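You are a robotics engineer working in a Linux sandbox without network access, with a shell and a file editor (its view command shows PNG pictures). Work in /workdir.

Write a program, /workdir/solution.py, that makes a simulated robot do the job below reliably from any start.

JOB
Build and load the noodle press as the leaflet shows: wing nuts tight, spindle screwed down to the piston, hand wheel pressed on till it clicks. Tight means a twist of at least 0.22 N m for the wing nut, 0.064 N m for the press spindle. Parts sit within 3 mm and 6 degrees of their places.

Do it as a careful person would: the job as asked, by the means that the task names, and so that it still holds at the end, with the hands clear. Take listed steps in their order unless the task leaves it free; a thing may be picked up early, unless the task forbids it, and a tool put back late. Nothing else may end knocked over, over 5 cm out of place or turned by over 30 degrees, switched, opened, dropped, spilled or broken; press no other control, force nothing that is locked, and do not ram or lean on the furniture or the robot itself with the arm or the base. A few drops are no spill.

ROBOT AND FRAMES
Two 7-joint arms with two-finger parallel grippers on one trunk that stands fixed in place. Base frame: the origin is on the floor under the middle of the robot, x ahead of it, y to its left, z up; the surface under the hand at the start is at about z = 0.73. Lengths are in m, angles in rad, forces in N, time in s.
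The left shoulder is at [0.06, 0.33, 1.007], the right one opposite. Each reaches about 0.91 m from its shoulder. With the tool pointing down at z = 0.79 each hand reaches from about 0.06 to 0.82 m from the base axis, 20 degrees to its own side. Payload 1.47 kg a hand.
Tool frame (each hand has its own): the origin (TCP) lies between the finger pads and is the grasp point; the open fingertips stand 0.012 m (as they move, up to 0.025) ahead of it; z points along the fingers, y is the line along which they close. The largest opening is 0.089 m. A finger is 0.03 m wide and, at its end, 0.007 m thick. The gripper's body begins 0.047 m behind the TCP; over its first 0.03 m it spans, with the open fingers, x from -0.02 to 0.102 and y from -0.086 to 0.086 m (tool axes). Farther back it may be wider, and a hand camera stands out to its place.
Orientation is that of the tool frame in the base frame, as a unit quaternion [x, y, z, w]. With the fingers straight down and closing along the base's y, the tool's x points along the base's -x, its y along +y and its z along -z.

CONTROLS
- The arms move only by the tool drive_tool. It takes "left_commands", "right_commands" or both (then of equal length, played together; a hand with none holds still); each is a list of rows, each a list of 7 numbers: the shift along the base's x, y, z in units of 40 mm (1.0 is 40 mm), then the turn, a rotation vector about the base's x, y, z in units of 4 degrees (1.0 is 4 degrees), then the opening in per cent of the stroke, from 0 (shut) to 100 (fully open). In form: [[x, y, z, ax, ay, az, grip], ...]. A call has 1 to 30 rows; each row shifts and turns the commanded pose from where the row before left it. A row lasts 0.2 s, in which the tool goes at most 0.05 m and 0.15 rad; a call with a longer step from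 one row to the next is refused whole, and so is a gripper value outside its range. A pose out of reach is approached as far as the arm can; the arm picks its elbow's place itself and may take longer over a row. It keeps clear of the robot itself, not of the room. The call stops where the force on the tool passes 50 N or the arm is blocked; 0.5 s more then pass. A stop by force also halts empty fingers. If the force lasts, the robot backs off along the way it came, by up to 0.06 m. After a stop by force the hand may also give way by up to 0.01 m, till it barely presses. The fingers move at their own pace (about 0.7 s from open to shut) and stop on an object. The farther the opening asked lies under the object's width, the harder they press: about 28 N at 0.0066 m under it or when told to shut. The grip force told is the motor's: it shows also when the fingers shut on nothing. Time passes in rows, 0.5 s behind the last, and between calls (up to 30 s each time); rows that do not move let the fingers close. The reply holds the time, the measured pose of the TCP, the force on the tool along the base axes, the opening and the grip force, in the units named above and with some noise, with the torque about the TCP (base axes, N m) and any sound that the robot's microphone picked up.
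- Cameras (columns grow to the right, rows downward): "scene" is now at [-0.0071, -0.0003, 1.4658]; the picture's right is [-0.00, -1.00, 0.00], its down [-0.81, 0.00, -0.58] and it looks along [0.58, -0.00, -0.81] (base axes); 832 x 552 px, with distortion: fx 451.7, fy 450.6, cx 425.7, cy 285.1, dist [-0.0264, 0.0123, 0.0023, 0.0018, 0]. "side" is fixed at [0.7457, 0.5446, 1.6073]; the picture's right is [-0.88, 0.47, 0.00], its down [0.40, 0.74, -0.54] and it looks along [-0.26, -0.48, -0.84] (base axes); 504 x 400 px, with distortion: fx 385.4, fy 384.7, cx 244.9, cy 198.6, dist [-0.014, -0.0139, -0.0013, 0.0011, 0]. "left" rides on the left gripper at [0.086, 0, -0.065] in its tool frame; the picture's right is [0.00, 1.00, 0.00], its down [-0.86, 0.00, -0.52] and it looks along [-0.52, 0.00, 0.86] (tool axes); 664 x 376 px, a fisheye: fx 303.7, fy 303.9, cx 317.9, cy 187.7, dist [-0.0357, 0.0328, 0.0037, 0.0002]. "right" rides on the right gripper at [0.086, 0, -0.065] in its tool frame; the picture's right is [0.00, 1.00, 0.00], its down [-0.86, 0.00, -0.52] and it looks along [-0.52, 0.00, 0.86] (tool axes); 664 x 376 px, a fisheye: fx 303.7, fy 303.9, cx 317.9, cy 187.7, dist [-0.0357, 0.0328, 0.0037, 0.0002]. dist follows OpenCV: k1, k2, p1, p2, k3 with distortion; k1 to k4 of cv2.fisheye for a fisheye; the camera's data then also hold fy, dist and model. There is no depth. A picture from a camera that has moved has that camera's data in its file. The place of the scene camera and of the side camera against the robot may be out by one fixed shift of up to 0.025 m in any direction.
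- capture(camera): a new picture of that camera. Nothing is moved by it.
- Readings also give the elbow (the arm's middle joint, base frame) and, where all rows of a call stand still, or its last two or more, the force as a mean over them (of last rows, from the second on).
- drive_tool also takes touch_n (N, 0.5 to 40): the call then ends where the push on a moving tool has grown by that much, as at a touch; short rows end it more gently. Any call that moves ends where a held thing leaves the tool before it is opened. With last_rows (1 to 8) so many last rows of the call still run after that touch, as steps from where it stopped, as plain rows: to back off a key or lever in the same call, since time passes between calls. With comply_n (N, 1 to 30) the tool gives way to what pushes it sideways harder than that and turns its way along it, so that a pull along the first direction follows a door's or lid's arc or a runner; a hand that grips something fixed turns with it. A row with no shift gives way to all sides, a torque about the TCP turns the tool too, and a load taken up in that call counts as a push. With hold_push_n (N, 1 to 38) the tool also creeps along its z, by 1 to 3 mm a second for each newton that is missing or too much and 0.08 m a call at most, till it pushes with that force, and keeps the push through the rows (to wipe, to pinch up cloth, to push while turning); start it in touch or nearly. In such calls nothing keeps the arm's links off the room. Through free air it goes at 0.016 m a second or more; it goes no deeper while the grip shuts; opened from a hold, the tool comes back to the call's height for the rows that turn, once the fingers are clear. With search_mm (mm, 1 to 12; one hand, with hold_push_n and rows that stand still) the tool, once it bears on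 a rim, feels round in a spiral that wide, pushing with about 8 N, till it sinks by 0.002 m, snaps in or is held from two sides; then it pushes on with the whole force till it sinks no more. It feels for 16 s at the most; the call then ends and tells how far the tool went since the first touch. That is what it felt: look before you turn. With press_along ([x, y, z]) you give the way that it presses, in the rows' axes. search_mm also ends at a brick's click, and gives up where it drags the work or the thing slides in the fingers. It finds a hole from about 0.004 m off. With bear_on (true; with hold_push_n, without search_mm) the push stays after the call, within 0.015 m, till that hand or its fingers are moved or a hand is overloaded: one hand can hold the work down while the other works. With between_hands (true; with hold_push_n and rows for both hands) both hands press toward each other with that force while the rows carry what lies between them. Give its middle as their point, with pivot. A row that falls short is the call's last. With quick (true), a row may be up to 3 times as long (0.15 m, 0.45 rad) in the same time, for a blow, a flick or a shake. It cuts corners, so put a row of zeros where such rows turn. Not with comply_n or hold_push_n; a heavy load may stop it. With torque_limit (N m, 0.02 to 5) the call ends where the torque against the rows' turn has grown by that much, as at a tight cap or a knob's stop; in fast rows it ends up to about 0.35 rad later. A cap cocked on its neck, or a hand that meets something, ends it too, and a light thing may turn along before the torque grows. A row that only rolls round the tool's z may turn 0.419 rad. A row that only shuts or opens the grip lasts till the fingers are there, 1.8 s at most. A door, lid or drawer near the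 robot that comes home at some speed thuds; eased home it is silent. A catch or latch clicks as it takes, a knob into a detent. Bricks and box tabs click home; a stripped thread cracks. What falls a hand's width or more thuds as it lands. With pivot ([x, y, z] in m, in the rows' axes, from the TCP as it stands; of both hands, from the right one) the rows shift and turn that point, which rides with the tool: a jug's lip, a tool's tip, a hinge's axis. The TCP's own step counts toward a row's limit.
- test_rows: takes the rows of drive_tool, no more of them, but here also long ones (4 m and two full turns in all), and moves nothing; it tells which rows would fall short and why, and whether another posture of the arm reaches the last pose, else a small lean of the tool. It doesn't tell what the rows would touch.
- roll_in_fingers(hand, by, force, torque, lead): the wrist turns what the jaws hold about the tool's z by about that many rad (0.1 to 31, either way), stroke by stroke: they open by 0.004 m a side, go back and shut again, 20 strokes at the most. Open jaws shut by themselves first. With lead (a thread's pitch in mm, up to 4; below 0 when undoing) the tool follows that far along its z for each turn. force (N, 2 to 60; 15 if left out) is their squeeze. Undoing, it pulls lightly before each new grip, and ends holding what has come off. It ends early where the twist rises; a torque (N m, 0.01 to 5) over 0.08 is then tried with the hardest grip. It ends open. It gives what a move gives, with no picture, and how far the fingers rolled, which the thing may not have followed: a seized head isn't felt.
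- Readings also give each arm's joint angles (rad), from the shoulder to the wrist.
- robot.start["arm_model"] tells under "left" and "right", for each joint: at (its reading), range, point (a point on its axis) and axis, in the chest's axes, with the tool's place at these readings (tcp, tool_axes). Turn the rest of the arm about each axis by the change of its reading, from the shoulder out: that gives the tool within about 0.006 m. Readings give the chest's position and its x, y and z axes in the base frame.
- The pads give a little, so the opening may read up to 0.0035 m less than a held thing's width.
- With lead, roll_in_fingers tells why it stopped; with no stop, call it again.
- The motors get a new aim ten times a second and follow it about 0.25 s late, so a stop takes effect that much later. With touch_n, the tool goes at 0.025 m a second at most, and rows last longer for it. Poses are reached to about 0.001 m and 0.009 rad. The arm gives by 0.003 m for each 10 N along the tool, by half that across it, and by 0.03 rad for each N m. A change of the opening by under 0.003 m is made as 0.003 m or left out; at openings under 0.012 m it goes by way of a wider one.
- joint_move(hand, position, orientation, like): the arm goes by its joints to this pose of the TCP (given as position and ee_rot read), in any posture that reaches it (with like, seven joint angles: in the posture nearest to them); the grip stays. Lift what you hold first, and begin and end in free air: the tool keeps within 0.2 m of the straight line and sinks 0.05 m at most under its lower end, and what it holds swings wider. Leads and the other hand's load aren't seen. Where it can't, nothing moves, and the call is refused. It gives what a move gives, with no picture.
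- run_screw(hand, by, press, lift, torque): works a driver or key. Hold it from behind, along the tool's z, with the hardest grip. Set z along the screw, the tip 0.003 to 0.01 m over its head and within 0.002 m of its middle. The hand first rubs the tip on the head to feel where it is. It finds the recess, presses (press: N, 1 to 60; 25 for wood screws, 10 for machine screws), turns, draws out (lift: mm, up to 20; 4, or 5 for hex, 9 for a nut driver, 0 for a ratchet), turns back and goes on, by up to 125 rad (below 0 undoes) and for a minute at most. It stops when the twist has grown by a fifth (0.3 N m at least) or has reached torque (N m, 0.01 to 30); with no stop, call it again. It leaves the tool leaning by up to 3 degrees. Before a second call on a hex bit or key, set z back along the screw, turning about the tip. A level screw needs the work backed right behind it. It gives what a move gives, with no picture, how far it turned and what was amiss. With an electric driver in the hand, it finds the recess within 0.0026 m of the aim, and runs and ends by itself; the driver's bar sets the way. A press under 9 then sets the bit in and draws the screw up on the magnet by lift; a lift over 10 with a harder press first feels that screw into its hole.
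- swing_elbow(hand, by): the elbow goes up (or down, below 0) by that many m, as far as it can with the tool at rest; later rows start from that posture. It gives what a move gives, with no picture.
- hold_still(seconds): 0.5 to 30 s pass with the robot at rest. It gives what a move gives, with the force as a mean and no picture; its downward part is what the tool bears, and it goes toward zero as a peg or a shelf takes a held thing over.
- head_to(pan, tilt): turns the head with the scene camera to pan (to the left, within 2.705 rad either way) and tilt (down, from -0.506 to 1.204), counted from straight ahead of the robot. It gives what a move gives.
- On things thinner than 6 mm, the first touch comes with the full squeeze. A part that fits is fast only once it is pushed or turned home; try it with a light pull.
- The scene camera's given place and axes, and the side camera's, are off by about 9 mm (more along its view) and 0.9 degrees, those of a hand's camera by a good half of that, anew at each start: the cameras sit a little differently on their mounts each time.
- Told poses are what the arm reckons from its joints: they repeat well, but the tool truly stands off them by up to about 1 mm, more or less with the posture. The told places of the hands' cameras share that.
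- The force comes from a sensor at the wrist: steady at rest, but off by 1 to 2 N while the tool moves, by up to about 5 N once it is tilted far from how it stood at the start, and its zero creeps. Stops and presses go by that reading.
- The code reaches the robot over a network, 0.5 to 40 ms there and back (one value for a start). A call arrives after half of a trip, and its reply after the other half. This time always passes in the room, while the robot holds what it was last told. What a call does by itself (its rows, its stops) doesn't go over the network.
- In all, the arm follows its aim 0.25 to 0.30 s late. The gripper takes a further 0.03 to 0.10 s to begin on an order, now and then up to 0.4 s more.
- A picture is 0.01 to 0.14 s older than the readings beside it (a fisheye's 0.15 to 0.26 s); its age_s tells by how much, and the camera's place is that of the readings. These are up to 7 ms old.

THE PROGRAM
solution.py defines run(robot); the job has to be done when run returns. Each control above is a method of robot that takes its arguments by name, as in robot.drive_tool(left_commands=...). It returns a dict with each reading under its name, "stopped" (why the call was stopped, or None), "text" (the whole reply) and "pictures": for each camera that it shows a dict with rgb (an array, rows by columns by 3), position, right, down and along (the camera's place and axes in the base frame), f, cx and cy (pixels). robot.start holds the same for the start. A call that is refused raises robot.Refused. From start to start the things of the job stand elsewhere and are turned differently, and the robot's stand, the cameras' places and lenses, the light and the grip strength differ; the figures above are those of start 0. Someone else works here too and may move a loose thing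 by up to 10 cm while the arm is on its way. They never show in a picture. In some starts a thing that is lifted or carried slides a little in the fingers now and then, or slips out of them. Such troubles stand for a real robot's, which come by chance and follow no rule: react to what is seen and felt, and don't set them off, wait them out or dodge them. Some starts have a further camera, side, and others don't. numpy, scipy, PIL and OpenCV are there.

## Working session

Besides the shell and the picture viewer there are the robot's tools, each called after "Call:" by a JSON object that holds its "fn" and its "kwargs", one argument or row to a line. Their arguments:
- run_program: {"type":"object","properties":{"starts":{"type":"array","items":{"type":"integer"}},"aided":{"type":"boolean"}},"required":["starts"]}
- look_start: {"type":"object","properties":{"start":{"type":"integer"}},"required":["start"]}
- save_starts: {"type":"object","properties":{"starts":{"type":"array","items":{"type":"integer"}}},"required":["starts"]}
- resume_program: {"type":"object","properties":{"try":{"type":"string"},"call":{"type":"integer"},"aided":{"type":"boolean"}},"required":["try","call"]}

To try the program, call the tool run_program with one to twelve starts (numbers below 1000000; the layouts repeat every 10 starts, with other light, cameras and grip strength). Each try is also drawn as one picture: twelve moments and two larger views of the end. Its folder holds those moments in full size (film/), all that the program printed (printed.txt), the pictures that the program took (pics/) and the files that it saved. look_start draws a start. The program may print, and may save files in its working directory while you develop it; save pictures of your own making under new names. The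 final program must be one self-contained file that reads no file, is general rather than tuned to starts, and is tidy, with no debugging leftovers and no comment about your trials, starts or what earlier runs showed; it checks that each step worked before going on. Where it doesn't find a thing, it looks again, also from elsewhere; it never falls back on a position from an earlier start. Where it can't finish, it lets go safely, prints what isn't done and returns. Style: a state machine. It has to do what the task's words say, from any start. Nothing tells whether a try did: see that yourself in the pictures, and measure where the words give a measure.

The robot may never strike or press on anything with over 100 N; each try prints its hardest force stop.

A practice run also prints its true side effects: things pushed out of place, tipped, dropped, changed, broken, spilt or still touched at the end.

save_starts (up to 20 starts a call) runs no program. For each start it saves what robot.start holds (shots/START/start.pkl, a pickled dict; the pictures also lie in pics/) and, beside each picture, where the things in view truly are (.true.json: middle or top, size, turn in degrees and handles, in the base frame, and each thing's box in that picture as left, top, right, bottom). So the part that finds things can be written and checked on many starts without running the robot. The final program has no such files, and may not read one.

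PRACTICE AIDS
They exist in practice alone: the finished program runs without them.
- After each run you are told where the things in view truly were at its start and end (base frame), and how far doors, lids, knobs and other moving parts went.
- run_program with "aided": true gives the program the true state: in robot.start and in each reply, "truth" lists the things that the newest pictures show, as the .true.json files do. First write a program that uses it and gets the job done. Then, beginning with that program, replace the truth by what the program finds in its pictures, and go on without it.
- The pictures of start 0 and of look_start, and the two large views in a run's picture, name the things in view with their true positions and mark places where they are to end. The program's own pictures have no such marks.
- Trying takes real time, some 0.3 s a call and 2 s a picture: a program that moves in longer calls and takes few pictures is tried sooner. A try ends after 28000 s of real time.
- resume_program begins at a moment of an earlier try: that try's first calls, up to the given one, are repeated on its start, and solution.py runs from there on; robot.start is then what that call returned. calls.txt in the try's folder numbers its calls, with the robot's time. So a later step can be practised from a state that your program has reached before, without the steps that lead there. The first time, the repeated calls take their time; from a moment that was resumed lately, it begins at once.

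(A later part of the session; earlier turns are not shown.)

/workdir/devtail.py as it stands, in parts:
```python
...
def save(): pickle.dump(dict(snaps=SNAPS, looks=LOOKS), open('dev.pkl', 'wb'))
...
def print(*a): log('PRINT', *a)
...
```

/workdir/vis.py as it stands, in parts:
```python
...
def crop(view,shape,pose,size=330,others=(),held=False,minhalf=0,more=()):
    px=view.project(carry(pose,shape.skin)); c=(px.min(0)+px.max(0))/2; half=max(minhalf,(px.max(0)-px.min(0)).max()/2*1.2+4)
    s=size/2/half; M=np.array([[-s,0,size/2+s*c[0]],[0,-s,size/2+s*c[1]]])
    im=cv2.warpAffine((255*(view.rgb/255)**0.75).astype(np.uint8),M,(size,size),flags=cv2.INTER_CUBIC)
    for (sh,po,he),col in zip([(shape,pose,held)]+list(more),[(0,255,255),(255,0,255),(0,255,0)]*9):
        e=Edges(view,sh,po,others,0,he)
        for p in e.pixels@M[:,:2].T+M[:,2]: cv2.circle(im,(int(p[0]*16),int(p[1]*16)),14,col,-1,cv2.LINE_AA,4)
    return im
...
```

Call:
{"fn": "run_program", "kwargs": {
  "starts": [70,71,72,73,74,75,76,77,78,79]
}}

```text
start 70: the program ran to its end; ended at 1669 s after 852 calls; force stops 0; side effects: none; picture: runs/031_start70/film.png
truly, at the start (base frame, m): noodle press base middle [0.456, 0.031, 0.818], turned 1.0 degrees; noodle bowl middle [0.58, 0.177, 0.744], turned -83.0 degrees; bamboo sieve middle [0.555, 0.314, 0.749], turned -61.0 degrees; short pillar middle [0.665, 0.088, 0.755], turned -99.0 degrees; long pillar middle [0.428, 0.248, 0.765], turned -55.0 degrees; short pillar middle [0.765, 0.251, 0.755], turned 142.0 degrees; long pillar middle [0.374, 0.172, 0.765], turned 70.0 degrees; ring yoke middle [0.69, -0.053, 0.736], turned -90.0 degrees; press bridge middle [0.768, -0.02, 0.74], turned -90.0 degrees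; brass die middle [0.414, -0.338, 0.742], turned 101.0 degrees; copper die middle [0.55, -0.33, 0.742], turned 149.0 degrees; black die middle [0.597, -0.16, 0.742], turned 90.0 degrees; red seal middle [0.717, -0.232, 0.756], turned -87.0 degrees; brass barrel middle [0.637, 0.324, 0.755], turned 178.0 degrees; rice dough middle [0.904, 0.259, 0.754], turned -66.0 degrees; wooden piston middle [0.728, 0.381, 0.742], turned 96.0 degrees
truly, at the end (base frame, m): noodle press base middle [0.456, 0.031, 0.818], turned 1.0 degrees; noodle bowl middle [0.457, 0.043, 0.758], turned -68.0 degrees; bamboo sieve middle [0.457, 0.043, 0.767], turned -90.0 degrees; short pillar middle [0.361, 0.043, 0.769], turned -169.0 degrees; long pillar middle [0.551, 0.045, 0.841], turned -69.0 degrees; short pillar middle [0.551, 0.045, 0.769], turned 33.0 degrees; long pillar middle [0.361, 0.043, 0.841], turned 57.0 degrees; ring yoke middle [0.457, 0.044, 0.8], turned 1.0 degrees; press bridge middle [0.456, 0.044, 0.886], turned 0.0 degrees; brass die middle [0.457, 0.044, 0.806], turned 147.0 degrees; copper die middle [0.369, -0.002, 0.756], turned -150.0 degrees; black die middle [0.544, 0.0, 0.756], turned 121.0 degrees; red seal middle [0.458, 0.044, 0.808], turned -61.0 degrees; brass barrel middle [0.456, 0.044, 0.835], turned 148.0 degrees; rice dough middle [0.458, 0.044, 0.822], turned -124.0 degrees; wooden piston middle [0.457, 0.044, 0.858], turned 73.0 degrees
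yoke: the part does not go into its seat
yoke: the part does not go into its seat
yoke: the part is not seen where it was left

start 71: the program ran to its end; ended at 1486 s after 744 calls; force stops 0; side effects: none; picture: runs/031_start71/film.png
truly, at the start (base frame, m): noodle press base middle [0.568, -0.02, 0.818], turned -90.0 degrees; noodle bowl middle [0.55, 0.2, 0.744], turned -111.0 degrees; bamboo sieve middle [0.313, 0.135, 0.749], turned -74.0 degrees; short pillar middle [0.393, 0.23, 0.755], turned -13.0 degrees; long pillar middle [0.783, 0.345, 0.765], turned 30.0 degrees; short pillar middle [0.447, 0.07, 0.755], turned 80.0 degrees; long pillar middle [0.725, 0.325, 0.765], turned -58.0 degrees; ring yoke middle [0.691, -0.045, 0.736], turned 98.0 degrees; press bridge middle [0.768, -0.02, 0.74], turned -90.0 degrees; brass die middle [0.425, -0.048, 0.742], turned -71.0 degrees; copper die middle [0.585, -0.307, 0.742], turned -142.0 degrees; black die middle [0.415, -0.155, 0.742], turned -141.0 degrees; red seal middle [0.713, -0.258, 0.756], turned -75.0 degrees; brass barrel middle [0.694, 0.459, 0.755], turned -30.0 degrees; rice dough middle [0.696, 0.115, 0.754], turned 16.0 degrees; wooden piston middle [0.55, 0.334, 0.742], turned 165.0 degrees
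truly, at the end (base frame, m): noodle press base middle [0.568, -0.02, 0.818], turned -90.0 degrees; noodle bowl middle [0.582, -0.021, 0.758], turned -93.0 degrees; bamboo sieve middle [0.581, -0.02, 0.767], turned -105.0 degrees; short pillar middle [0.581, -0.115, 0.769], turned -5.0 degrees; long pillar middle [0.581, -0.115, 0.841], turned -9.0 degrees; short pillar middle [0.581, 0.075, 0.769], turned 60.0 degrees; long pillar middle [0.581, 0.075, 0.841], turned -90.0 degrees; ring yoke middle [0.581, -0.02, 0.8], turned -90.0 degrees; press bridge middle [0.581, -0.02, 0.886], turned -90.0 degrees; brass die middle [0.581, -0.019, 0.806], turned -86.0 degrees; copper die middle [0.536, 0.068, 0.756], turned -172.0 degrees; black die middle [0.536, -0.109, 0.756], turned -50.0 degrees; red seal middle [0.58, -0.019, 0.808], turned 45.0 degrees; brass barrel middle [0.58, -0.019, 0.835], turned -61.0 degrees; rice dough middle [0.582, -0.018, 0.822], turned 7.0 degrees; wooden piston middle [0.58, -0.019, 0.858], turned 140.0 degrees
bowl: the part is no longer where it was

start 72: the program ran to its end; ended at 2260 s after 1135 calls; force stops 0; side effects: none; picture: runs/031_start72/film.png
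truly, at the start (base frame, m): noodle press base middle [0.56, -0.063, 0.818], turned -88.0 degrees; noodle bowl middle [0.33, 0.102, 0.744], turned -74.0 degrees; bamboo sieve middle [0.44, 0.366, 0.749], turned -87.0 degrees; short pillar middle [0.584, 0.129, 0.755], turned -59.0 degrees; long pillar middle [0.578, 0.208, 0.765], turned -27.0 degrees; short pillar middle [0.866, 0.302, 0.755], turned 169.0 degrees; long pillar middle [0.489, 0.255, 0.765], turned -165.0 degrees; ring yoke middle [0.689, -0.014, 0.736], turned -88.0 degrees; press bridge middle [0.761, 0.036, 0.74], turned -93.0 degrees; brass die middle [0.413, -0.098, 0.742], turned -148.0 degrees; copper die middle [0.485, -0.362, 0.742], turned -24.0 degrees; black die middle [0.564, -0.278, 0.742], turned 16.0 degrees; red seal middle [0.721, -0.245, 0.756], turned -90.0 degrees; brass barrel middle [0.585, 0.325, 0.755], turned -7.0 degrees; rice dough middle [0.627, 0.385, 0.754], turned 40.0 degrees; wooden piston middle [0.737, 0.341, 0.742], turned -125.0 degrees
truly, at the end (base frame, m): noodle press base middle [0.56, -0.063, 0.818], turned -88.0 degrees; noodle bowl middle [0.573, -0.064, 0.758], turned -177.0 degrees; bamboo sieve middle [0.574, -0.063, 0.767], turned -130.0 degrees; short pillar middle [0.57, 0.033, 0.769], turned 54.0 degrees; long pillar middle [0.569, 0.032, 0.841], turned -36.0 degrees; short pillar middle [0.576, -0.157, 0.769], turned 161.0 degrees; long pillar middle [0.576, -0.157, 0.841], turned -133.0 degrees; ring yoke middle [0.573, -0.063, 0.8], turned -88.0 degrees; press bridge middle [0.572, -0.063, 0.886], turned -88.0 degrees; brass die middle [0.573, -0.064, 0.806], turned -144.0 degrees; copper die middle [0.525, 0.024, 0.756], turned 38.0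 degrees; black die middle [0.531, -0.152, 0.756], turned 48.0 degrees; red seal middle [0.573, -0.063, 0.808], turned 10.0 degrees; brass barrel middle [0.573, -0.064, 0.835], turned -65.0 degrees; rice dough middle [0.572, -0.064, 0.822], turned -3.0 degrees; wooden piston middle [0.572, -0.064, 0.858], turned -168.0 degrees
yoke: the hand met something on its way to the part
seal: the seal does not stay in the die
seal: the part is not to be seen
seal: the part is not to be seen
seal: the part is not to be seen
seal: the part is not to be seen
seal: the part is not to be seen
seal: the part is not to be seen
bridge: stopped in row 30 (left hand): the held thing left the tool; the commanded pose is now the measured one
wing nut: stopped in row 27 (right hand): the held thing left the tool; the commanded pose is now the measured one
spindle: stopped in row 8 (right hand): the held thing left the tool; the commanded pose is now the measured one

start 73: the program ran to its end; ended at 1498 s after 783 calls; force stops 0; side effects: none; picture: runs/031_start73/film.png
truly, at the start (base frame, m): noodle press base middle [0.461, 0.093, 0.818], turned 10.0 degrees; noodle bowl middle [0.414, 0.28, 0.744], turned 59.0 degrees; bamboo sieve middle [0.536, 0.267, 0.749], turned -99.0 degrees; short pillar middle [0.744, 0.477, 0.755], turned 32.0 degrees; long pillar middle [0.83, 0.326, 0.765], turned 124.0 degrees; short pillar middle [0.599, 0.312, 0.755], turned 179.0 degrees; long pillar middle [0.78, 0.364, 0.765], turned -146.0 degrees; ring yoke middle [0.7, -0.008, 0.736], turned -90.0 degrees; press bridge middle [0.768, 0.03, 0.74], turned -90.0 degrees; brass die middle [0.59, -0.067, 0.742], turned 89.0 degrees; copper die middle [0.294,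 -0.195, 0.742], turned -22.0 degrees; black die middle [0.501, -0.066, 0.742], turned 150.0 degrees; red seal middle [0.718, -0.22, 0.756], turned -87.0 degrees; brass barrel middle [0.651, 0.238, 0.755], turned 66.0 degrees; rice dough middle [0.568, 0.441, 0.754], turned 123.0 degrees; wooden piston middle [0.656, 0.338, 0.742], turned 168.0 degrees
truly, at the end (base frame, m): noodle press base middle [0.462, 0.093, 0.818], turned 10.0 degrees; noodle bowl middle [0.459, 0.106, 0.758], turned 113.0 degrees; bamboo sieve middle [0.459, 0.107, 0.767], turned -119.0 degrees; short pillar middle [0.553, 0.123, 0.769], turned -88.0 degrees; long pillar middle [0.553, 0.123, 0.841], turned 96.0 degrees; short pillar middle [0.366, 0.09, 0.769], turned 17.0 degrees; long pillar middle [0.366, 0.089, 0.841], turned 90.0 degrees; ring yoke middle [0.46, 0.106, 0.8], turned 10.0 degrees; press bridge middle [0.46, 0.106, 0.886], turned 10.0 degrees; brass die middle [0.461, 0.105, 0.806], turned 85.0 degrees; copper die middle [0.38, 0.046, 0.756], turned 123.0 degrees; black die middle [0.553, 0.077, 0.756], turned -92.0 degrees; red seal middle [0.461, 0.105, 0.808], turned -128.0 degrees; brass barrel middle [0.46, 0.106, 0.835], turned 45.0 degrees; rice dough middle [0.461, 0.105, 0.822], turned 86.0 degrees; wooden piston middle [0.46, 0.106, 0.858], turned 137.0 degrees
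dough: stopped in row 6 (left hand): the held thing left the tool; the commanded pose is now the measured one
long pillar: stopped in row 12 (left hand): the held thing left the tool; the commanded pose is now the measured one
bridge: stopped in row 5 (left hand): the held thing left the tool; the commanded pose is now the measured one

start 74: the program ran to its end; ended at 1336 s after 681 calls; force stops 0; side effects: none; picture: runs/031_start74/film.png
truly, at the start (base frame, m): noodle press base middle [0.463, -0.094, 0.818], turned 178.0 degrees; noodle bowl middle [0.393, 0.25, 0.744], turned 4.0 degrees; bamboo sieve middle [0.59, 0.108, 0.749], turned 97.0 degrees; short pillar middle [0.516, 0.051, 0.755], turned -52.0 degrees; long pillar middle [0.574, 0.331, 0.765], turned -109.0 degrees; short pillar middle [0.723, 0.434, 0.755], turned 152.0 degrees; long pillar middle [0.601, 0.197, 0.765], turned 33.0 degrees; ring yoke middle [0.684, -0.071, 0.736], turned -89.0 degrees; press bridge middle [0.768, -0.02, 0.74], turned -90.0 degrees; brass die middle [0.525, -0.265, 0.742], turned 3.0 degrees; copper die middle [0.384, -0.306, 0.742], turned 78.0 degrees; black die middle [0.466, -0.387, 0.742], turned -120.0 degrees; red seal middle [0.721, -0.245, 0.756], turned -90.0 degrees; brass barrel middle [0.374, 0.104, 0.755], turned -31.0 degrees; rice dough middle [0.83, 0.276, 0.754], turned -128.0 degrees; wooden piston middle [0.626, 0.339, 0.742], turned -13.0 degrees
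truly, at the end (base frame, m): noodle press base middle [0.463, -0.094, 0.818], turned 178.0 degrees; noodle bowl middle [0.463, -0.107, 0.758], turned 61.0 degrees; bamboo sieve middle [0.463, -0.107, 0.767], turned 95.0 degrees; short pillar middle [0.557, -0.11, 0.769], turned -71.0 degrees; long pillar middle [0.368, -0.104, 0.841], turned -170.0 degrees; short pillar middle [0.367, -0.104, 0.769], turned 3.0 degrees; long pillar middle [0.557, -0.11, 0.841], turned -16.0 degrees; ring yoke middle [0.462, -0.107, 0.8], turned -2.0 degrees; press bridge middle [0.463, -0.107, 0.886], turned -2.0 degrees; brass die middle [0.462, -0.107, 0.806], turned 18.0 degrees; copper die middle [0.553, -0.064, 0.756], turned -58.0 degrees; black die middle [0.376, -0.059, 0.756], turned 103.0 degrees; red seal middle [0.462, -0.107, 0.808], turned -152.0 degrees; brass barrel middle [0.462, -0.107, 0.835], turned -63.0 degrees; rice dough middle [0.462, -0.108, 0.822], turned -140.0 degrees; wooden piston middle [0.461, -0.107, 0.858], turned -58.0 degrees

start 75: the program ran to its end; ended at 1406 s after 717 calls; force stops 0; side effects: none; picture: runs/031_start75/film.png
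truly, at the start (base frame, m): noodle press base middle [0.438, -0.114, 0.818], turned -6.0 degrees; noodle bowl middle [0.376, 0.27, 0.744], turned -34.0 degrees; bamboo sieve middle [0.516, 0.209, 0.749], turned -165.0 degrees; short pillar middle [0.557, -0.005, 0.755], turned -72.0 degrees; long pillar middle [0.647, 0.262, 0.765], turned 83.0 degrees; short pillar middle [0.573, 0.139, 0.755], turned 83.0 degrees; long pillar middle [0.619, 0.396, 0.765], turned 165.0 degrees; ring yoke middle [0.688, 0.019, 0.736], turned -90.0 degrees; press bridge middle [0.767, 0.022, 0.74], turned -91.0 degrees; brass die middle [0.531, -0.238, 0.742], turned -93.0 degrees; copper die middle [0.507, -0.314, 0.742], turned -90.0 degrees; black die middle [0.622, -0.178, 0.742], turned -10.0 degrees; red seal middle [0.806, -0.195, 0.756], turned -118.0 degrees; brass barrel middle [0.736, 0.462, 0.755], turned -92.0 degrees; rice dough middle [0.764, 0.221, 0.754], turned -92.0 degrees; wooden piston middle [0.569, 0.3, 0.742], turned -116.0 degrees
truly, at the end (base frame, m): noodle press base middle [0.438, -0.114, 0.818], turned -6.0 degrees; noodle bowl middle [0.44, -0.101, 0.758], turned -54.0 degrees; bamboo sieve middle [0.44, -0.101, 0.767], turned 159.0 degrees; short pillar middle [0.345, -0.091, 0.769], turned -112.0 degrees; long pillar middle [0.345, -0.091, 0.841], turned 29.0 degrees; short pillar middle [0.534, -0.111, 0.769], turned -29.0 degrees; long pillar middle [0.534, -0.111, 0.841], turned 99.0 degrees; ring yoke middle [0.44, -0.101, 0.8], turned 174.0 degrees; press bridge middle [0.439, -0.101, 0.886], turned 174.0 degrees; brass die middle [0.44, -0.101, 0.806], turned -84.0 degrees; copper die middle [0.346, -0.137, 0.756], turned -21.0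 degrees; black die middle [0.522, -0.155, 0.756], turned 14.0 degrees; red seal middle [0.439, -0.101, 0.808], turned -53.0 degrees; brass barrel middle [0.44, -0.1, 0.835], turned -158.0 degrees; rice dough middle [0.439, -0.102, 0.822], turned -142.0 degrees; wooden piston middle [0.441, -0.101, 0.858], turned -169.0 degrees

start 76: the program ran to its end; ended at 1425 s after 710 calls; force stops 0; side effects: none; picture: runs/031_start76/film.png
truly, at the start (base frame, m): noodle press base middle [0.574, -0.014, 0.818], turned -89.0 degrees; noodle bowl middle [0.543, 0.194, 0.744], turned -99.0 degrees; bamboo sieve middle [0.533, 0.363, 0.749], turned 121.0 degrees; short pillar middle [0.415, 0.07, 0.755], turned -9.0 degrees; long pillar middle [0.805, 0.262, 0.765], turned -155.0 degrees; short pillar middle [0.659, 0.214, 0.755], turned 32.0 degrees; long pillar middle [0.361, 0.121, 0.765], turned 123.0 degrees; ring yoke middle [0.689, -0.029, 0.736], turned -90.0 degrees; press bridge middle [0.768, -0.02, 0.74], turned -90.0 degrees; brass die middle [0.437, -0.353, 0.742], turned 84.0 degrees; copper die middle [0.36, -0.264, 0.742], turned 33.0 degrees; black die middle [0.377, -0.159, 0.742], turned 123.0 degrees; red seal middle [0.732, -0.243, 0.756], turned -101.0 degrees; brass barrel middle [0.634, 0.31, 0.755], turned -114.0 degrees; rice dough middle [0.652, 0.152, 0.754], turned -96.0 degrees; wooden piston middle [0.746, 0.172, 0.742], turned -6.0 degrees
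truly, at the end (base frame, m): noodle press base middle [0.574, -0.014, 0.818], turned -89.0 degrees; noodle bowl middle [0.586, -0.013, 0.758], turned -4.0 degrees; bamboo sieve middle [0.586, -0.014, 0.767], turned 92.0 degrees; short pillar middle [0.589, -0.109, 0.769], turned 1.0 degrees; long pillar middle [0.589, -0.109, 0.841], turned 132.0 degrees; short pillar middle [0.585, 0.08, 0.769], turned 108.0 degrees; long pillar middle [0.585, 0.081, 0.841], turned 124.0 degrees; ring yoke middle [0.587, -0.014, 0.8], turned 91.0 degrees; press bridge middle [0.587, -0.013, 0.886], turned -89.0 degrees; brass die middle [0.587, -0.014, 0.806], turned 115.0 degrees; copper die middle [0.54, 0.074, 0.756], turned 80.0 degrees; black die middle [0.544, -0.103, 0.756], turned -146.0 degrees; red seal middle [0.586, -0.014, 0.808], turned -136.0 degrees; brass barrel middle [0.587, -0.013, 0.835], turned -143.0 degrees; rice dough middle [0.587, -0.014, 0.822], turned -114.0 degrees; wooden piston middle [0.587, -0.013, 0.858], turned -9.0 degrees

start 77: the program ran to its end; ended at 1417 s after 744 calls; force stops 0; side effects: none; picture: runs/031_start77/film.png
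truly, at the start (base frame, m): noodle press base middle [0.551, 0.048, 0.818], turned -85.0 degrees; noodle bowl middle [0.445, 0.281, 0.744], turned -176.0 degrees; bamboo sieve middle [0.581, 0.412, 0.749], turned 83.0 degrees; short pillar middle [0.677, 0.478, 0.755], turned -28.0 degrees; long pillar middle [0.413, 0.054, 0.765], turned 80.0 degrees; short pillar middle [0.802, 0.317, 0.755], turned -62.0 degrees; long pillar middle [0.511, 0.411, 0.765], turned -160.0 degrees; ring yoke middle [0.688, 0.058, 0.736], turned -91.0 degrees; press bridge middle [0.763, 0.032, 0.74], turned -91.0 degrees; brass die middle [0.518, -0.262, 0.742], turned 90.0 degrees; copper die middle [0.774, -0.369, 0.742], turned -96.0 degrees; black die middle [0.388, -0.11, 0.742], turned -53.0 degrees; red seal middle [0.726, -0.191, 0.756], turned -93.0 degrees; brass barrel middle [0.679, 0.268, 0.755], turned 56.0 degrees; rice dough middle [0.747, 0.267, 0.754], turned 78.0 degrees; wooden piston middle [0.739, 0.43, 0.742], turned 169.0 degrees
truly, at the end (base frame, m): noodle press base middle [0.551, 0.048, 0.818], turned -85.0 degrees; noodle bowl middle [0.563, 0.048, 0.758], turned -81.0 degrees; bamboo sieve middle [0.563, 0.049, 0.767], turned 43.0 degrees; short pillar middle [0.571, -0.046, 0.769], turned -82.0 degrees; long pillar middle [0.556, 0.143, 0.841], turned 96.0 degrees; short pillar middle [0.556, 0.144, 0.769], turned -116.0 degrees; long pillar middle [0.571, -0.045, 0.841], turned 136.0 degrees; ring yoke middle [0.563, 0.049, 0.8], turned 95.0 degrees; press bridge middle [0.564, 0.049, 0.886], turned -86.0 degrees; brass die middle [0.563, 0.049, 0.806], turned 111.0 degrees; copper die middle [0.512, 0.133, 0.756], turned 29.0 degrees;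 black die middle [0.526, -0.042, 0.756], turned -138.0 degrees; red seal middle [0.563, 0.048, 0.808], turned -74.0 degrees; brass barrel middle [0.563, 0.049, 0.835], turned 30.0 degrees; rice dough middle [0.563, 0.048, 0.822], turned 65.0 degrees; wooden piston middle [0.563, 0.049, 0.858], turned 121.0 degrees
wing nut: stopped in row 5 (right hand): the held thing left the tool; the commanded pose is now the measured one

start 78: the program ran to its end; ended at 1448 s after 744 calls; force stops 0; side effects: none; picture: runs/031_start78/film.png
truly, at the start (base frame, m): noodle press base middle [0.519, -0.115, 0.818], turned -90.0 degrees; noodle bowl middle [0.754, 0.315, 0.744], turned -147.0 degrees; bamboo sieve middle [0.607, 0.205, 0.749], turned -129.0 degrees; short pillar middle [0.396, 0.113, 0.755], turned 63.0 degrees; long pillar middle [0.422, -0.017, 0.765], turned -105.0 degrees; short pillar middle [0.73, 0.217, 0.755], turned 41.0 degrees; long pillar middle [0.461, 0.145, 0.765], turned -150.0 degrees; ring yoke middle [0.668, -0.066, 0.736], turned -96.0 degrees; press bridge middle [0.768, -0.12, 0.74], turned -90.0 degrees; brass die middle [0.381, -0.416, 0.742], turned -147.0 degrees; copper die middle [0.624, -0.37, 0.742], turned -111.0 degrees; black die middle [0.38, -0.284, 0.742], turned -61.0 degrees; red seal middle [0.721, -0.345, 0.756], turned -90.0 degrees; brass barrel middle [0.697, 0.141, 0.755], turned -159.0 degrees; rice dough middle [0.575, 0.117, 0.754], turned -26.0 degrees; wooden piston middle [0.333, 0.166, 0.742], turned 52.0 degrees
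truly, at the end (base frame, m): noodle press base middle [0.519, -0.115, 0.818], turned -90.0 degrees; noodle bowl middle [0.531, -0.114, 0.758], turned 136.0 degrees; bamboo sieve middle [0.532, -0.115, 0.767], turned -158.0 degrees; short pillar middle [0.531, -0.02, 0.769], turned 14.0 degrees; long pillar middle [0.531, -0.02, 0.841], turned -109.0 degrees; short pillar middle [0.532, -0.21, 0.769], turned 69.0 degrees; long pillar middle [0.532, -0.21, 0.841], turned -178.0 degrees; ring yoke middle [0.532, -0.116, 0.8], turned -90.0 degrees; press bridge middle [0.532, -0.115, 0.886], turned -90.0 degrees; brass die middle [0.533, -0.116, 0.806], turned -100.0 degrees; copper die middle [0.486, -0.027, 0.756], turned -141.0 degrees; black die middle [0.487, -0.204, 0.756], turned 45.0 degrees; red seal middle [0.532, -0.115, 0.808], turned 41.0 degrees; brass barrel middle [0.532, -0.115, 0.835], turned 171.0 degrees; rice dough middle [0.531, -0.115, 0.822], turned -97.0 degrees; wooden piston middle [0.532, -0.115, 0.858], turned 18.0 degrees
dough: stopped in row 4 (left hand): the held thing left the tool; the commanded pose is now the measured one

start 79: the program ran to its end; ended at 1462 s after 734 calls; force stops 0; side effects: none; picture: runs/031_start79/film.png
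truly, at the start (base frame, m): noodle press base middle [0.568, -0.02, 0.818], turned -90.0 degrees; noodle bowl middle [0.378, 0.286, 0.744], turned 107.0 degrees; bamboo sieve middle [0.779, 0.362, 0.749], turned -104.0 degrees; short pillar middle [0.479, 0.203, 0.755], turned -131.0 degrees; long pillar middle [0.509, 0.315, 0.765], turned 85.0 degrees; short pillar middle [0.609, 0.367, 0.755], turned -19.0 degrees; long pillar middle [0.584, 0.217, 0.765], turned 164.0 degrees; ring yoke middle [0.692, -0.029, 0.736], turned -93.0 degrees; press bridge middle [0.763, -0.023, 0.74], turned -88.0 degrees; brass die middle [0.469, -0.237, 0.742], turned -79.0 degrees; copper die middle [0.383, -0.208, 0.742], turned 80.0 degrees; black die middle [0.408, -0.326, 0.742], turned -164.0 degrees; red seal middle [0.732, -0.232, 0.756], turned -84.0 degrees; brass barrel middle [0.61, 0.283, 0.755], turned -163.0 degrees; rice dough middle [0.7, 0.122, 0.754], turned -136.0 degrees; wooden piston middle [0.4, 0.077, 0.742], turned 6.0 degrees
truly, at the end (base frame, m): noodle press base middle [0.568, -0.02, 0.818], turned -90.0 degrees; noodle bowl middle [0.581, -0.019, 0.758], turned -116.0 degrees; bamboo sieve middle [0.581, -0.02, 0.767], turned -134.0 degrees; short pillar middle [0.58, 0.075, 0.769], turned -170.0 degrees; long pillar middle [0.58, -0.115, 0.841], turned -11.0 degrees; short pillar middle [0.58, -0.115, 0.769], turned 31.0 degrees; long pillar middle [0.581, 0.075, 0.841], turned 149.0 degrees; ring yoke middle [0.581, -0.021, 0.8], turned 90.0 degrees; press bridge middle [0.581, -0.02, 0.886], turned -90.0 degrees; brass die middle [0.581, -0.021, 0.806], turned -67.0 degrees; copper die middle [0.536, 0.069, 0.756], turned 124.0 degrees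; black die middle [0.535, -0.108, 0.756], turned 135.0 degrees; red seal middle [0.582, -0.022, 0.808], turned -135.0 degrees; brass barrel middle [0.581, -0.021, 0.835], turned 137.0 degrees; rice dough middle [0.581, -0.022, 0.822], turned -154.0 degrees; wooden piston middle [0.581, -0.021, 0.858], turned 2.0 degrees
sieve: the hand met something on its way to the part
wing nut: the part has swung in the fingers
```

```bash
cd /workdir; ls runs/031_start70 runs/031_start70/film; python3 -c "
from PIL import Image
print(Image.open('runs/031_start70/film.png').size)"; tail -5 runs/031_start70/calls.txt | cut -c1-200
```

```text
runs/031_start70:
calls.txt
film
film.png
pics
printed.txt
solution.py

runs/031_start70/film:
00_0s.png
01_40s.png
02_94s.png
03_174s.png
04_270s.png
05_389s.png
06_603s.png
07_830s.png
08_1032s.png
09_1209s.png
10_1492s.png
11_1669s.png
(1280, 1000)
848 1662.0 s drive_tool
849 1663.7 s drive_tool
850 1663.8 s capture
851 1667.8 s drive_tool
852 1669.3 s joint_move
```

View /workdir/runs/031_start72/film.png

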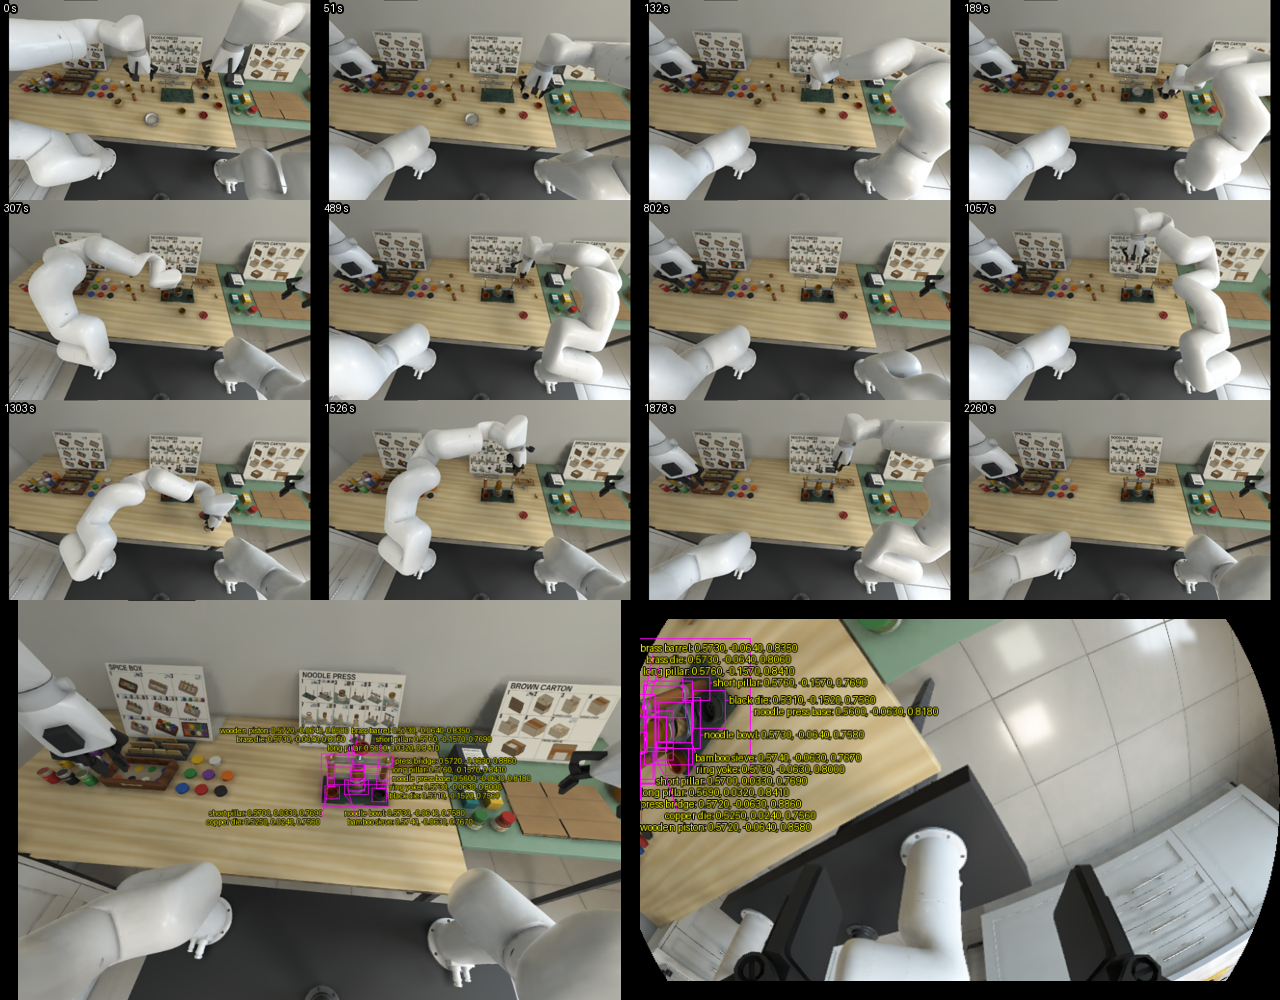

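```bash
cd /workdir; python3 - <<'E'
import glob,os,re
from PIL import Image,ImageDraw
W=Image.new('RGB',(664*2,376*5))
for k,s in enumerate(range(70,80)):
    fs=sorted(glob.glob(f'runs/031_start{s}/pics/*.png'),key=lambda f:int(re.findall(r'(\d+)_',os.path.basename(f))[0]))
    im=Image.open(fs[-1]).convert('RGB'); ImageDraw.Draw(im).text((10,10),f'{s} {os.path.basename(fs[-1])}',fill='yellow')
    W.paste(im,(664*(k%2),376*(k//2)))
W.save('tmp/a.png')
W=Image.new('RGB',(400*5,400*2))
for k,s in enumerate(range(70,80)):
    f=sorted(glob.glob(f'runs/031_start{s}/film/*.png'))[-1]
    im=Image.open(f).convert('RGB'); print(im.size)
    w,h=im.size
    c=im.crop((int(w*.38),int(h*.28),int(w*.38)+int(h*.36),int(h*.64))).resize((400,400),Image.LANCZOS)
    ImageDraw.Draw(c).text((10,10),f'{s}',fill='yellow')
    W.paste(c,(400*(k%5),400*(k//5)))
W.save('tmp/b.png')
E
```

```text
(640, 400)
(640, 400)
(640, 400)
(640, 400)
(640, 400)
(640, 400)
(640, 400)
(640, 400)
(640, 400)
(640, 400)
```

View /workdir/tmp/a.png

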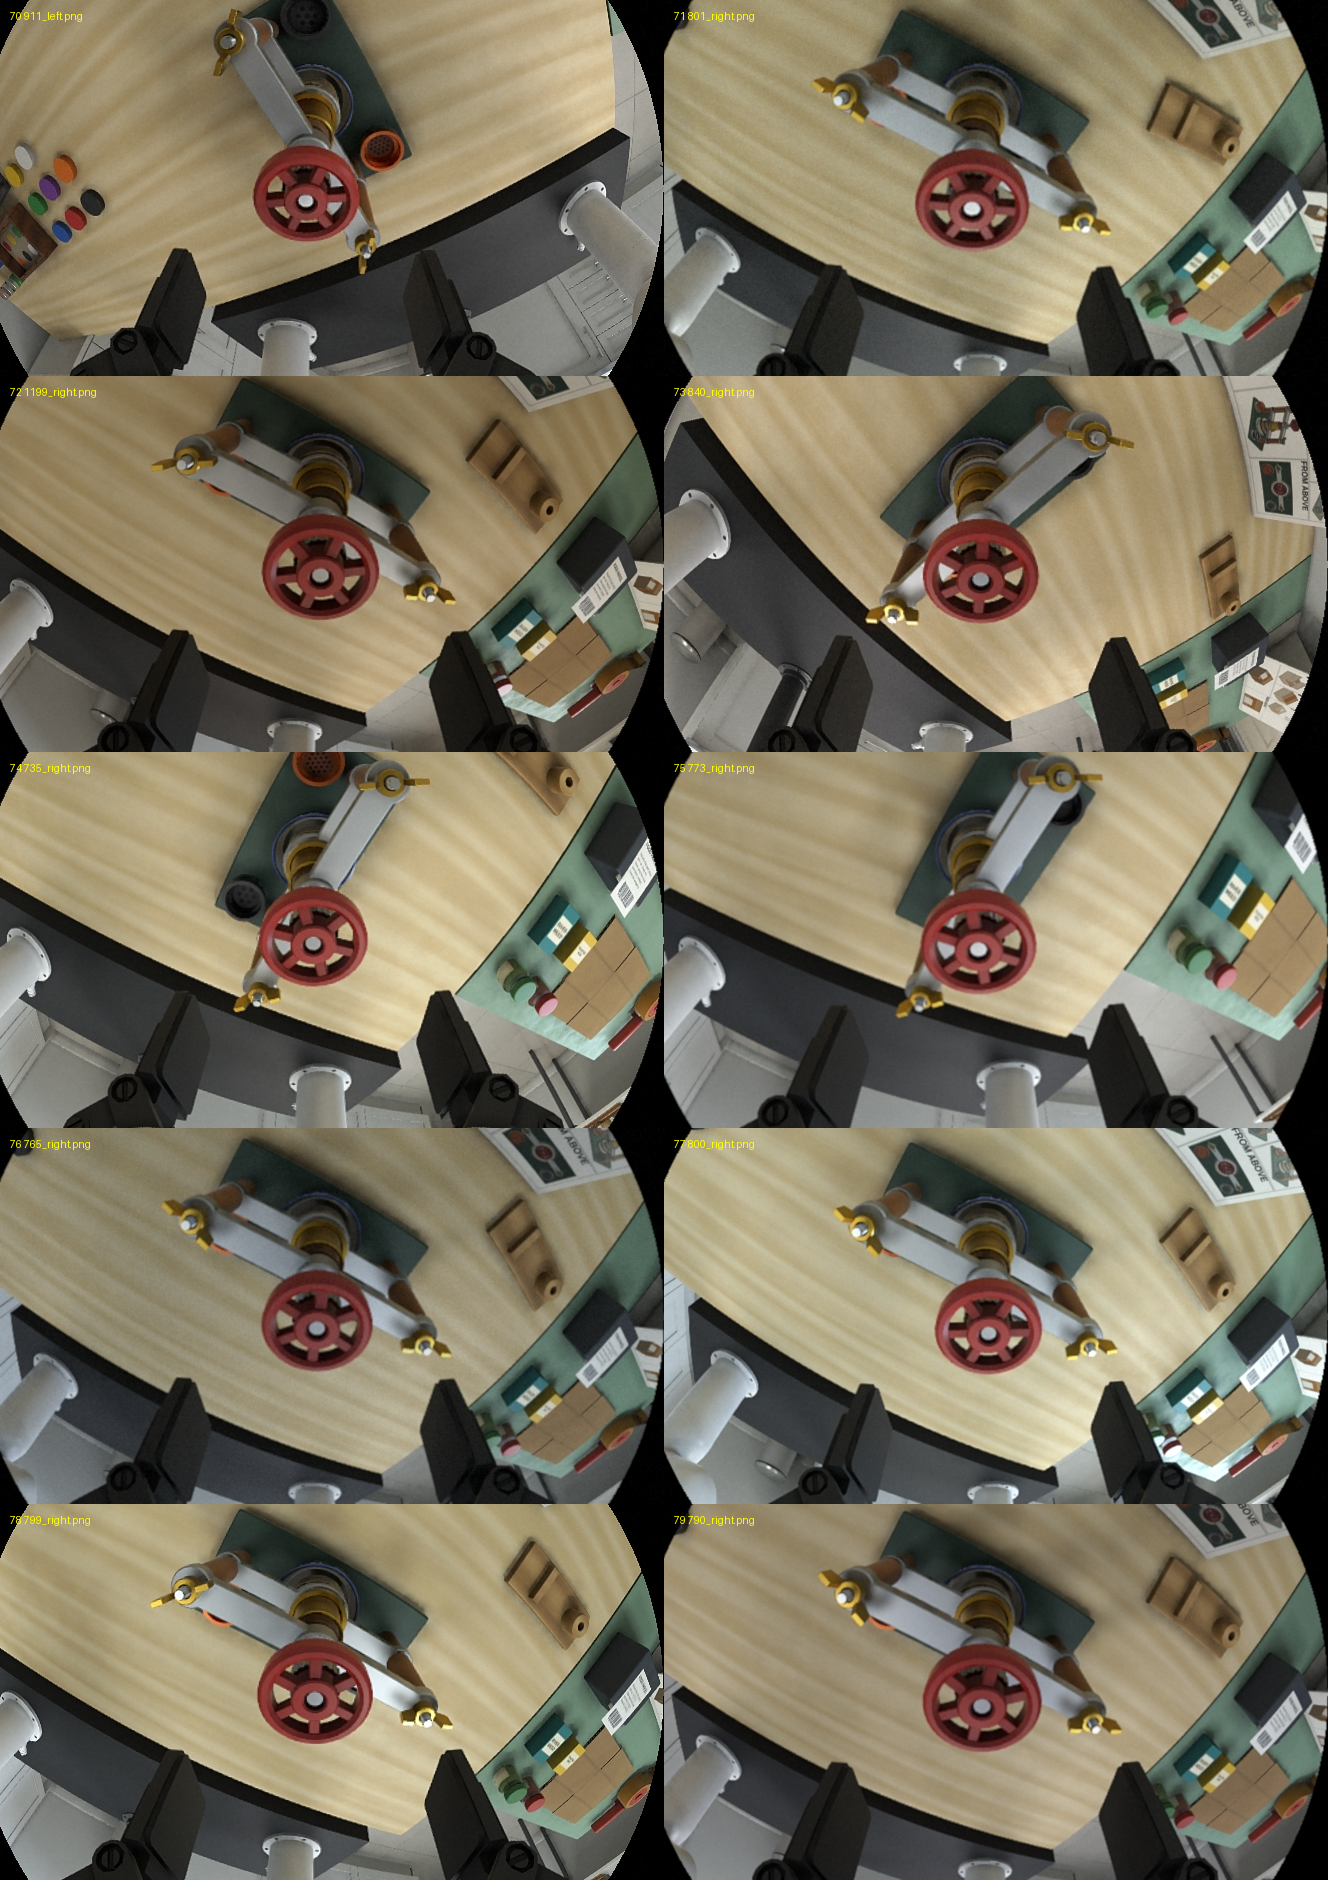

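View /workdir/tmp/b.png

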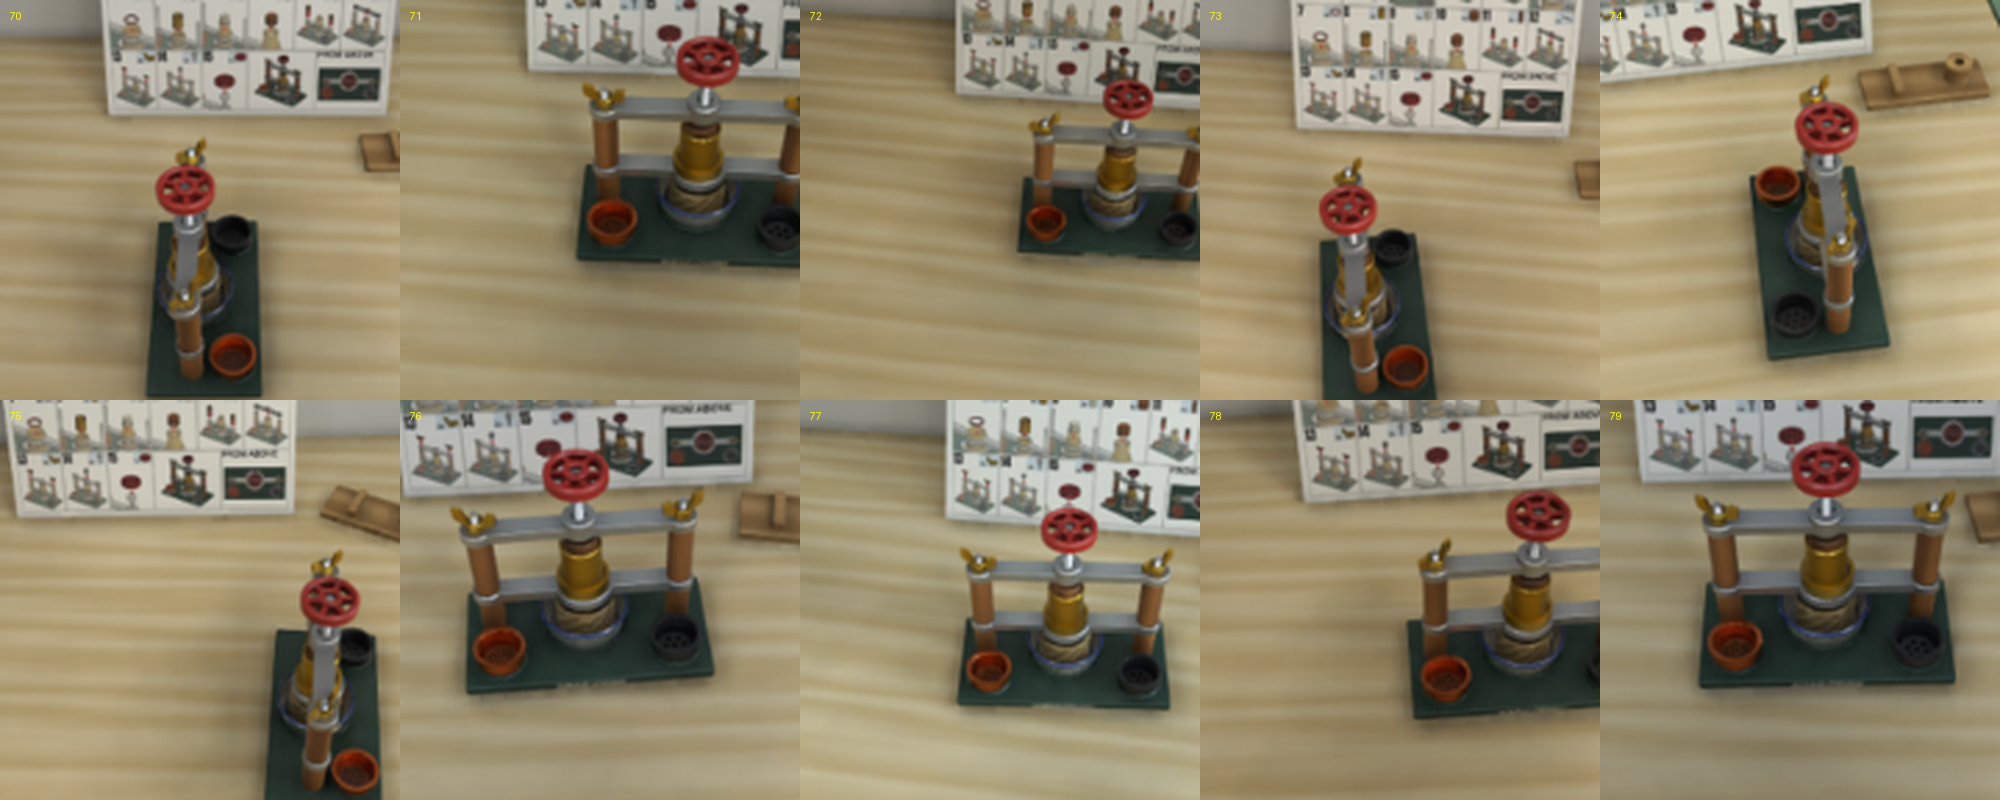

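```bash
cd /workdir; cat runs/031_start72/printed.txt | head -20; grep -c capture runs/031_start72/calls.txt; awk '$2>440 && $2<1250 && /capture/ {printf "%s:%s ", $1,$2}' runs/031_start72/calls.txt; echo; ls runs/031_start72/pics | grep png | sed -n 55,110p | tr '\n' ' '; cat mont.py
```

```text
yoke: the hand met something on its way to the part
seal: the seal does not stay in the die
seal: the part is not to be seen
seal: the part is not to be seen
seal: the part is not to be seen
seal: the part is not to be seen
seal: the part is not to be seen
seal: the part is not to be seen
bridge: stopped in row 30 (left hand): the held thing left the tool; the commanded pose is now the measured one
wing nut: stopped in row 27 (right hand): the held thing left the tool; the commanded pose is now the measured one
spindle: stopped in row 8 (right hand): the held thing left the tool; the commanded pose is now the measured one
326
225:451.7 228:458.1 232:463.7 234:465.3 237:470.9 239:472.4 244:481.4 247:487.3 251:492.9 255:499.2 258:505.7 260:507.1 269:522.4 276:535.9 283:549.5 288:558.9 290:561.5 292:564.1 294:566.8 296:569.4 298:572.0 303:599.7 305:602.3 307:604.7 309:607.8 311:611.0 313:615.6 315:618.7 317:621.9 319:625.7 321:628.3 325:640.4 327:643.0 329:645.6 331:648.4 333:651.5 335:655.9 337:658.7 339:662.0 341:666.2 343:668.6 347:699.5 349:702.1 351:704.1 353:707.4 355:710.8 357:714.6 359:717.4 361:720.6 363:724.6 365:726.9 370:740.6 372:742.8 374:745.2 376:748.3 378:751.7 380:756.3 382:759.3 384:763.0 386:767.0 388:769.2 393:811.0 395:813.6 397:815.8 399:818.6 401:821.9 403:825.9 405:828.5 407:831.5 409:835.5 411:837.6 416:850.9 418:853.7 420:856.3 422:858.7 424:862.2 426:866.2 428:869.2 430:872.6 432:876.9 434:879.3 439:911.0 441:913.8 443:916.0 445:918.7 447:921.9 449:926.3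 451:928.9 453:931.8 455:936.0 457:938.4 462:951.8 464:954.8 466:957.2 468:960.1 470:963.3 472:967.7 474:970.3 476:973.4 478:978.0 480:980.6 485:1011.5 487:1014.2 489:1016.2 491:1019.0 493:1022.4 495:1026.4 497:1028.8 499:1031.7 501:1036.1 503:1038.5 508:1051.6 510:1054.4 512:1056.8 514:1059.4 516:1063.0 518:1066.5 520:1068.9 522:1071.7 524:1075.9 526:1078.2 531:1110.8 533:1113.7 535:1115.9 537:1118.5 539:1121.5 541:1125.9 543:1128.7 545:1132.0 547:1135.8 549:1138.0 554:1151.5 556:1154.3 558:1156.8 560:1159.6 562:1162.8 564:1167.0 566:1169.6 568:1172.4 570:1176.6 572:1178.8 576:1210.2 578:1212.7 580:1215.1 582:1218.0 584:1221.0 586:1225.2 588:1228.0 590:1231.0 592:1235.3 594:1237.7 
1129_right.png 1132_right.png 1136_right.png 116_right.png 1175_right.png 1179_right.png 1183_right.png 1185_right.png 1188_right.png 118_right.png 1190_right.png 1199_right.png 121_right.png 123_right.png 131_right.png 137_left.png 142_left.png 144_left.png 147_left.png 149_left.png 155_left.png 159_left.png 163_left.png 165_left.png 169_left.png 171_left.png 181_left.png 185_left.png 189_left.png 191_left.png 195_left.png 197_left.png 206_left.png 208_left.png 213_right.png 220_right.png 222_right.png 224_right.png 226_right.png 229_right.png 231_right.png 239_right.png 243_right.png 245_right.png 248_right.png 250_right.png 261_right.png 264_right.png 269_right.png 271_right.png 274_right.png 276_right.png 281_right.png 284_right.png 289_right.png 293_right.png import sys
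from PIL import Image, ImageDraw
out=sys.argv[1]; cols=int(sys.argv[2]); sc=float(sys.argv[3]); fs=sys.argv[4:]
ims=[Image.open(f).convert('RGB') for f in fs]
ims=[i.resize((int(i.width*sc),int(i.height*sc)),Image.LANCZOS) for i in ims]
w=max(i.width for i in ims);h=max(i.height for i in ims)
W=Image.new('RGB',(w*cols,h*((len(ims)+cols-1)//cols)))
for k,i in enumerate(ims):
    ImageDraw.Draw(i).text((3,3),fs[k].split('/')[-1],fill=(255,0,255))
    W.paste(i,((k%cols)*w,(k//cols)*h))
W.save(out)
```

```bash
cd /workdir; ls runs/031_start72/pics | grep png | sort -n | awk -F_ '$1>255 && $1<345' | tr '\n' ' '; echo;  ls runs/031_start72/pics | grep png | sort -n | awk -F_ '$1>600 && $1<690' | tr '\n' ' '; cat ov.py | head -40
```

```text
261_right.png 264_right.png 269_right.png 271_right.png 274_right.png 276_right.png 281_right.png 284_right.png 289_right.png 293_right.png 296_right.png 298_right.png 308_right.png 315_right.png 323_right.png 328_right.png 330_right.png 332_right.png 334_right.png 336_right.png 338_right.png 344_left.png 
601_left.png 606_right.png 608_right.png 610_right.png 612_right.png 614_right.png 616_right.png 618_right.png 621_right.png 623_right.png 625_right.png 629_left.png 631_left.png 633_left.png 635_left.png 637_left.png 639_left.png 641_left.png 643_left.png 646_left.png 648_left.png 653_right.png 655_right.png 657_right.png 659_right.png 661_right.png 663_right.png 665_right.png 667_right.png 669_right.png 671_right.png 677_left.png 682_left.png 686_left.png 689_left.png # ov.py run n1 n2 ... : overlays ; no n -> list
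exec(open('/workdir/vis.py').read())
run=sys.argv[1]; Ls=looks(run)
if len(sys.argv)==2: print([(n,L['state'],L['kind']) for n,L in Ls.items() if L['state']!='survey'])
else:
    ns=[int(a) for a in sys.argv[2:] if a.isdigit()]; raw='raw' in sys.argv
    sheet([overlay(Ls[n],[] if raw else None,2 if len(ns)==1 else 1) for n in ns],2 if len(ns)>1 else 1)
```

```bash
cd /workdir; P=runs/031_start72/pics; python3 mont.py tmp/a.png 3 0.95 $P/{284,289,293,296,298,308,315,323,328,330,332,334,336,338}_right.png
```

```text
(no output)
```

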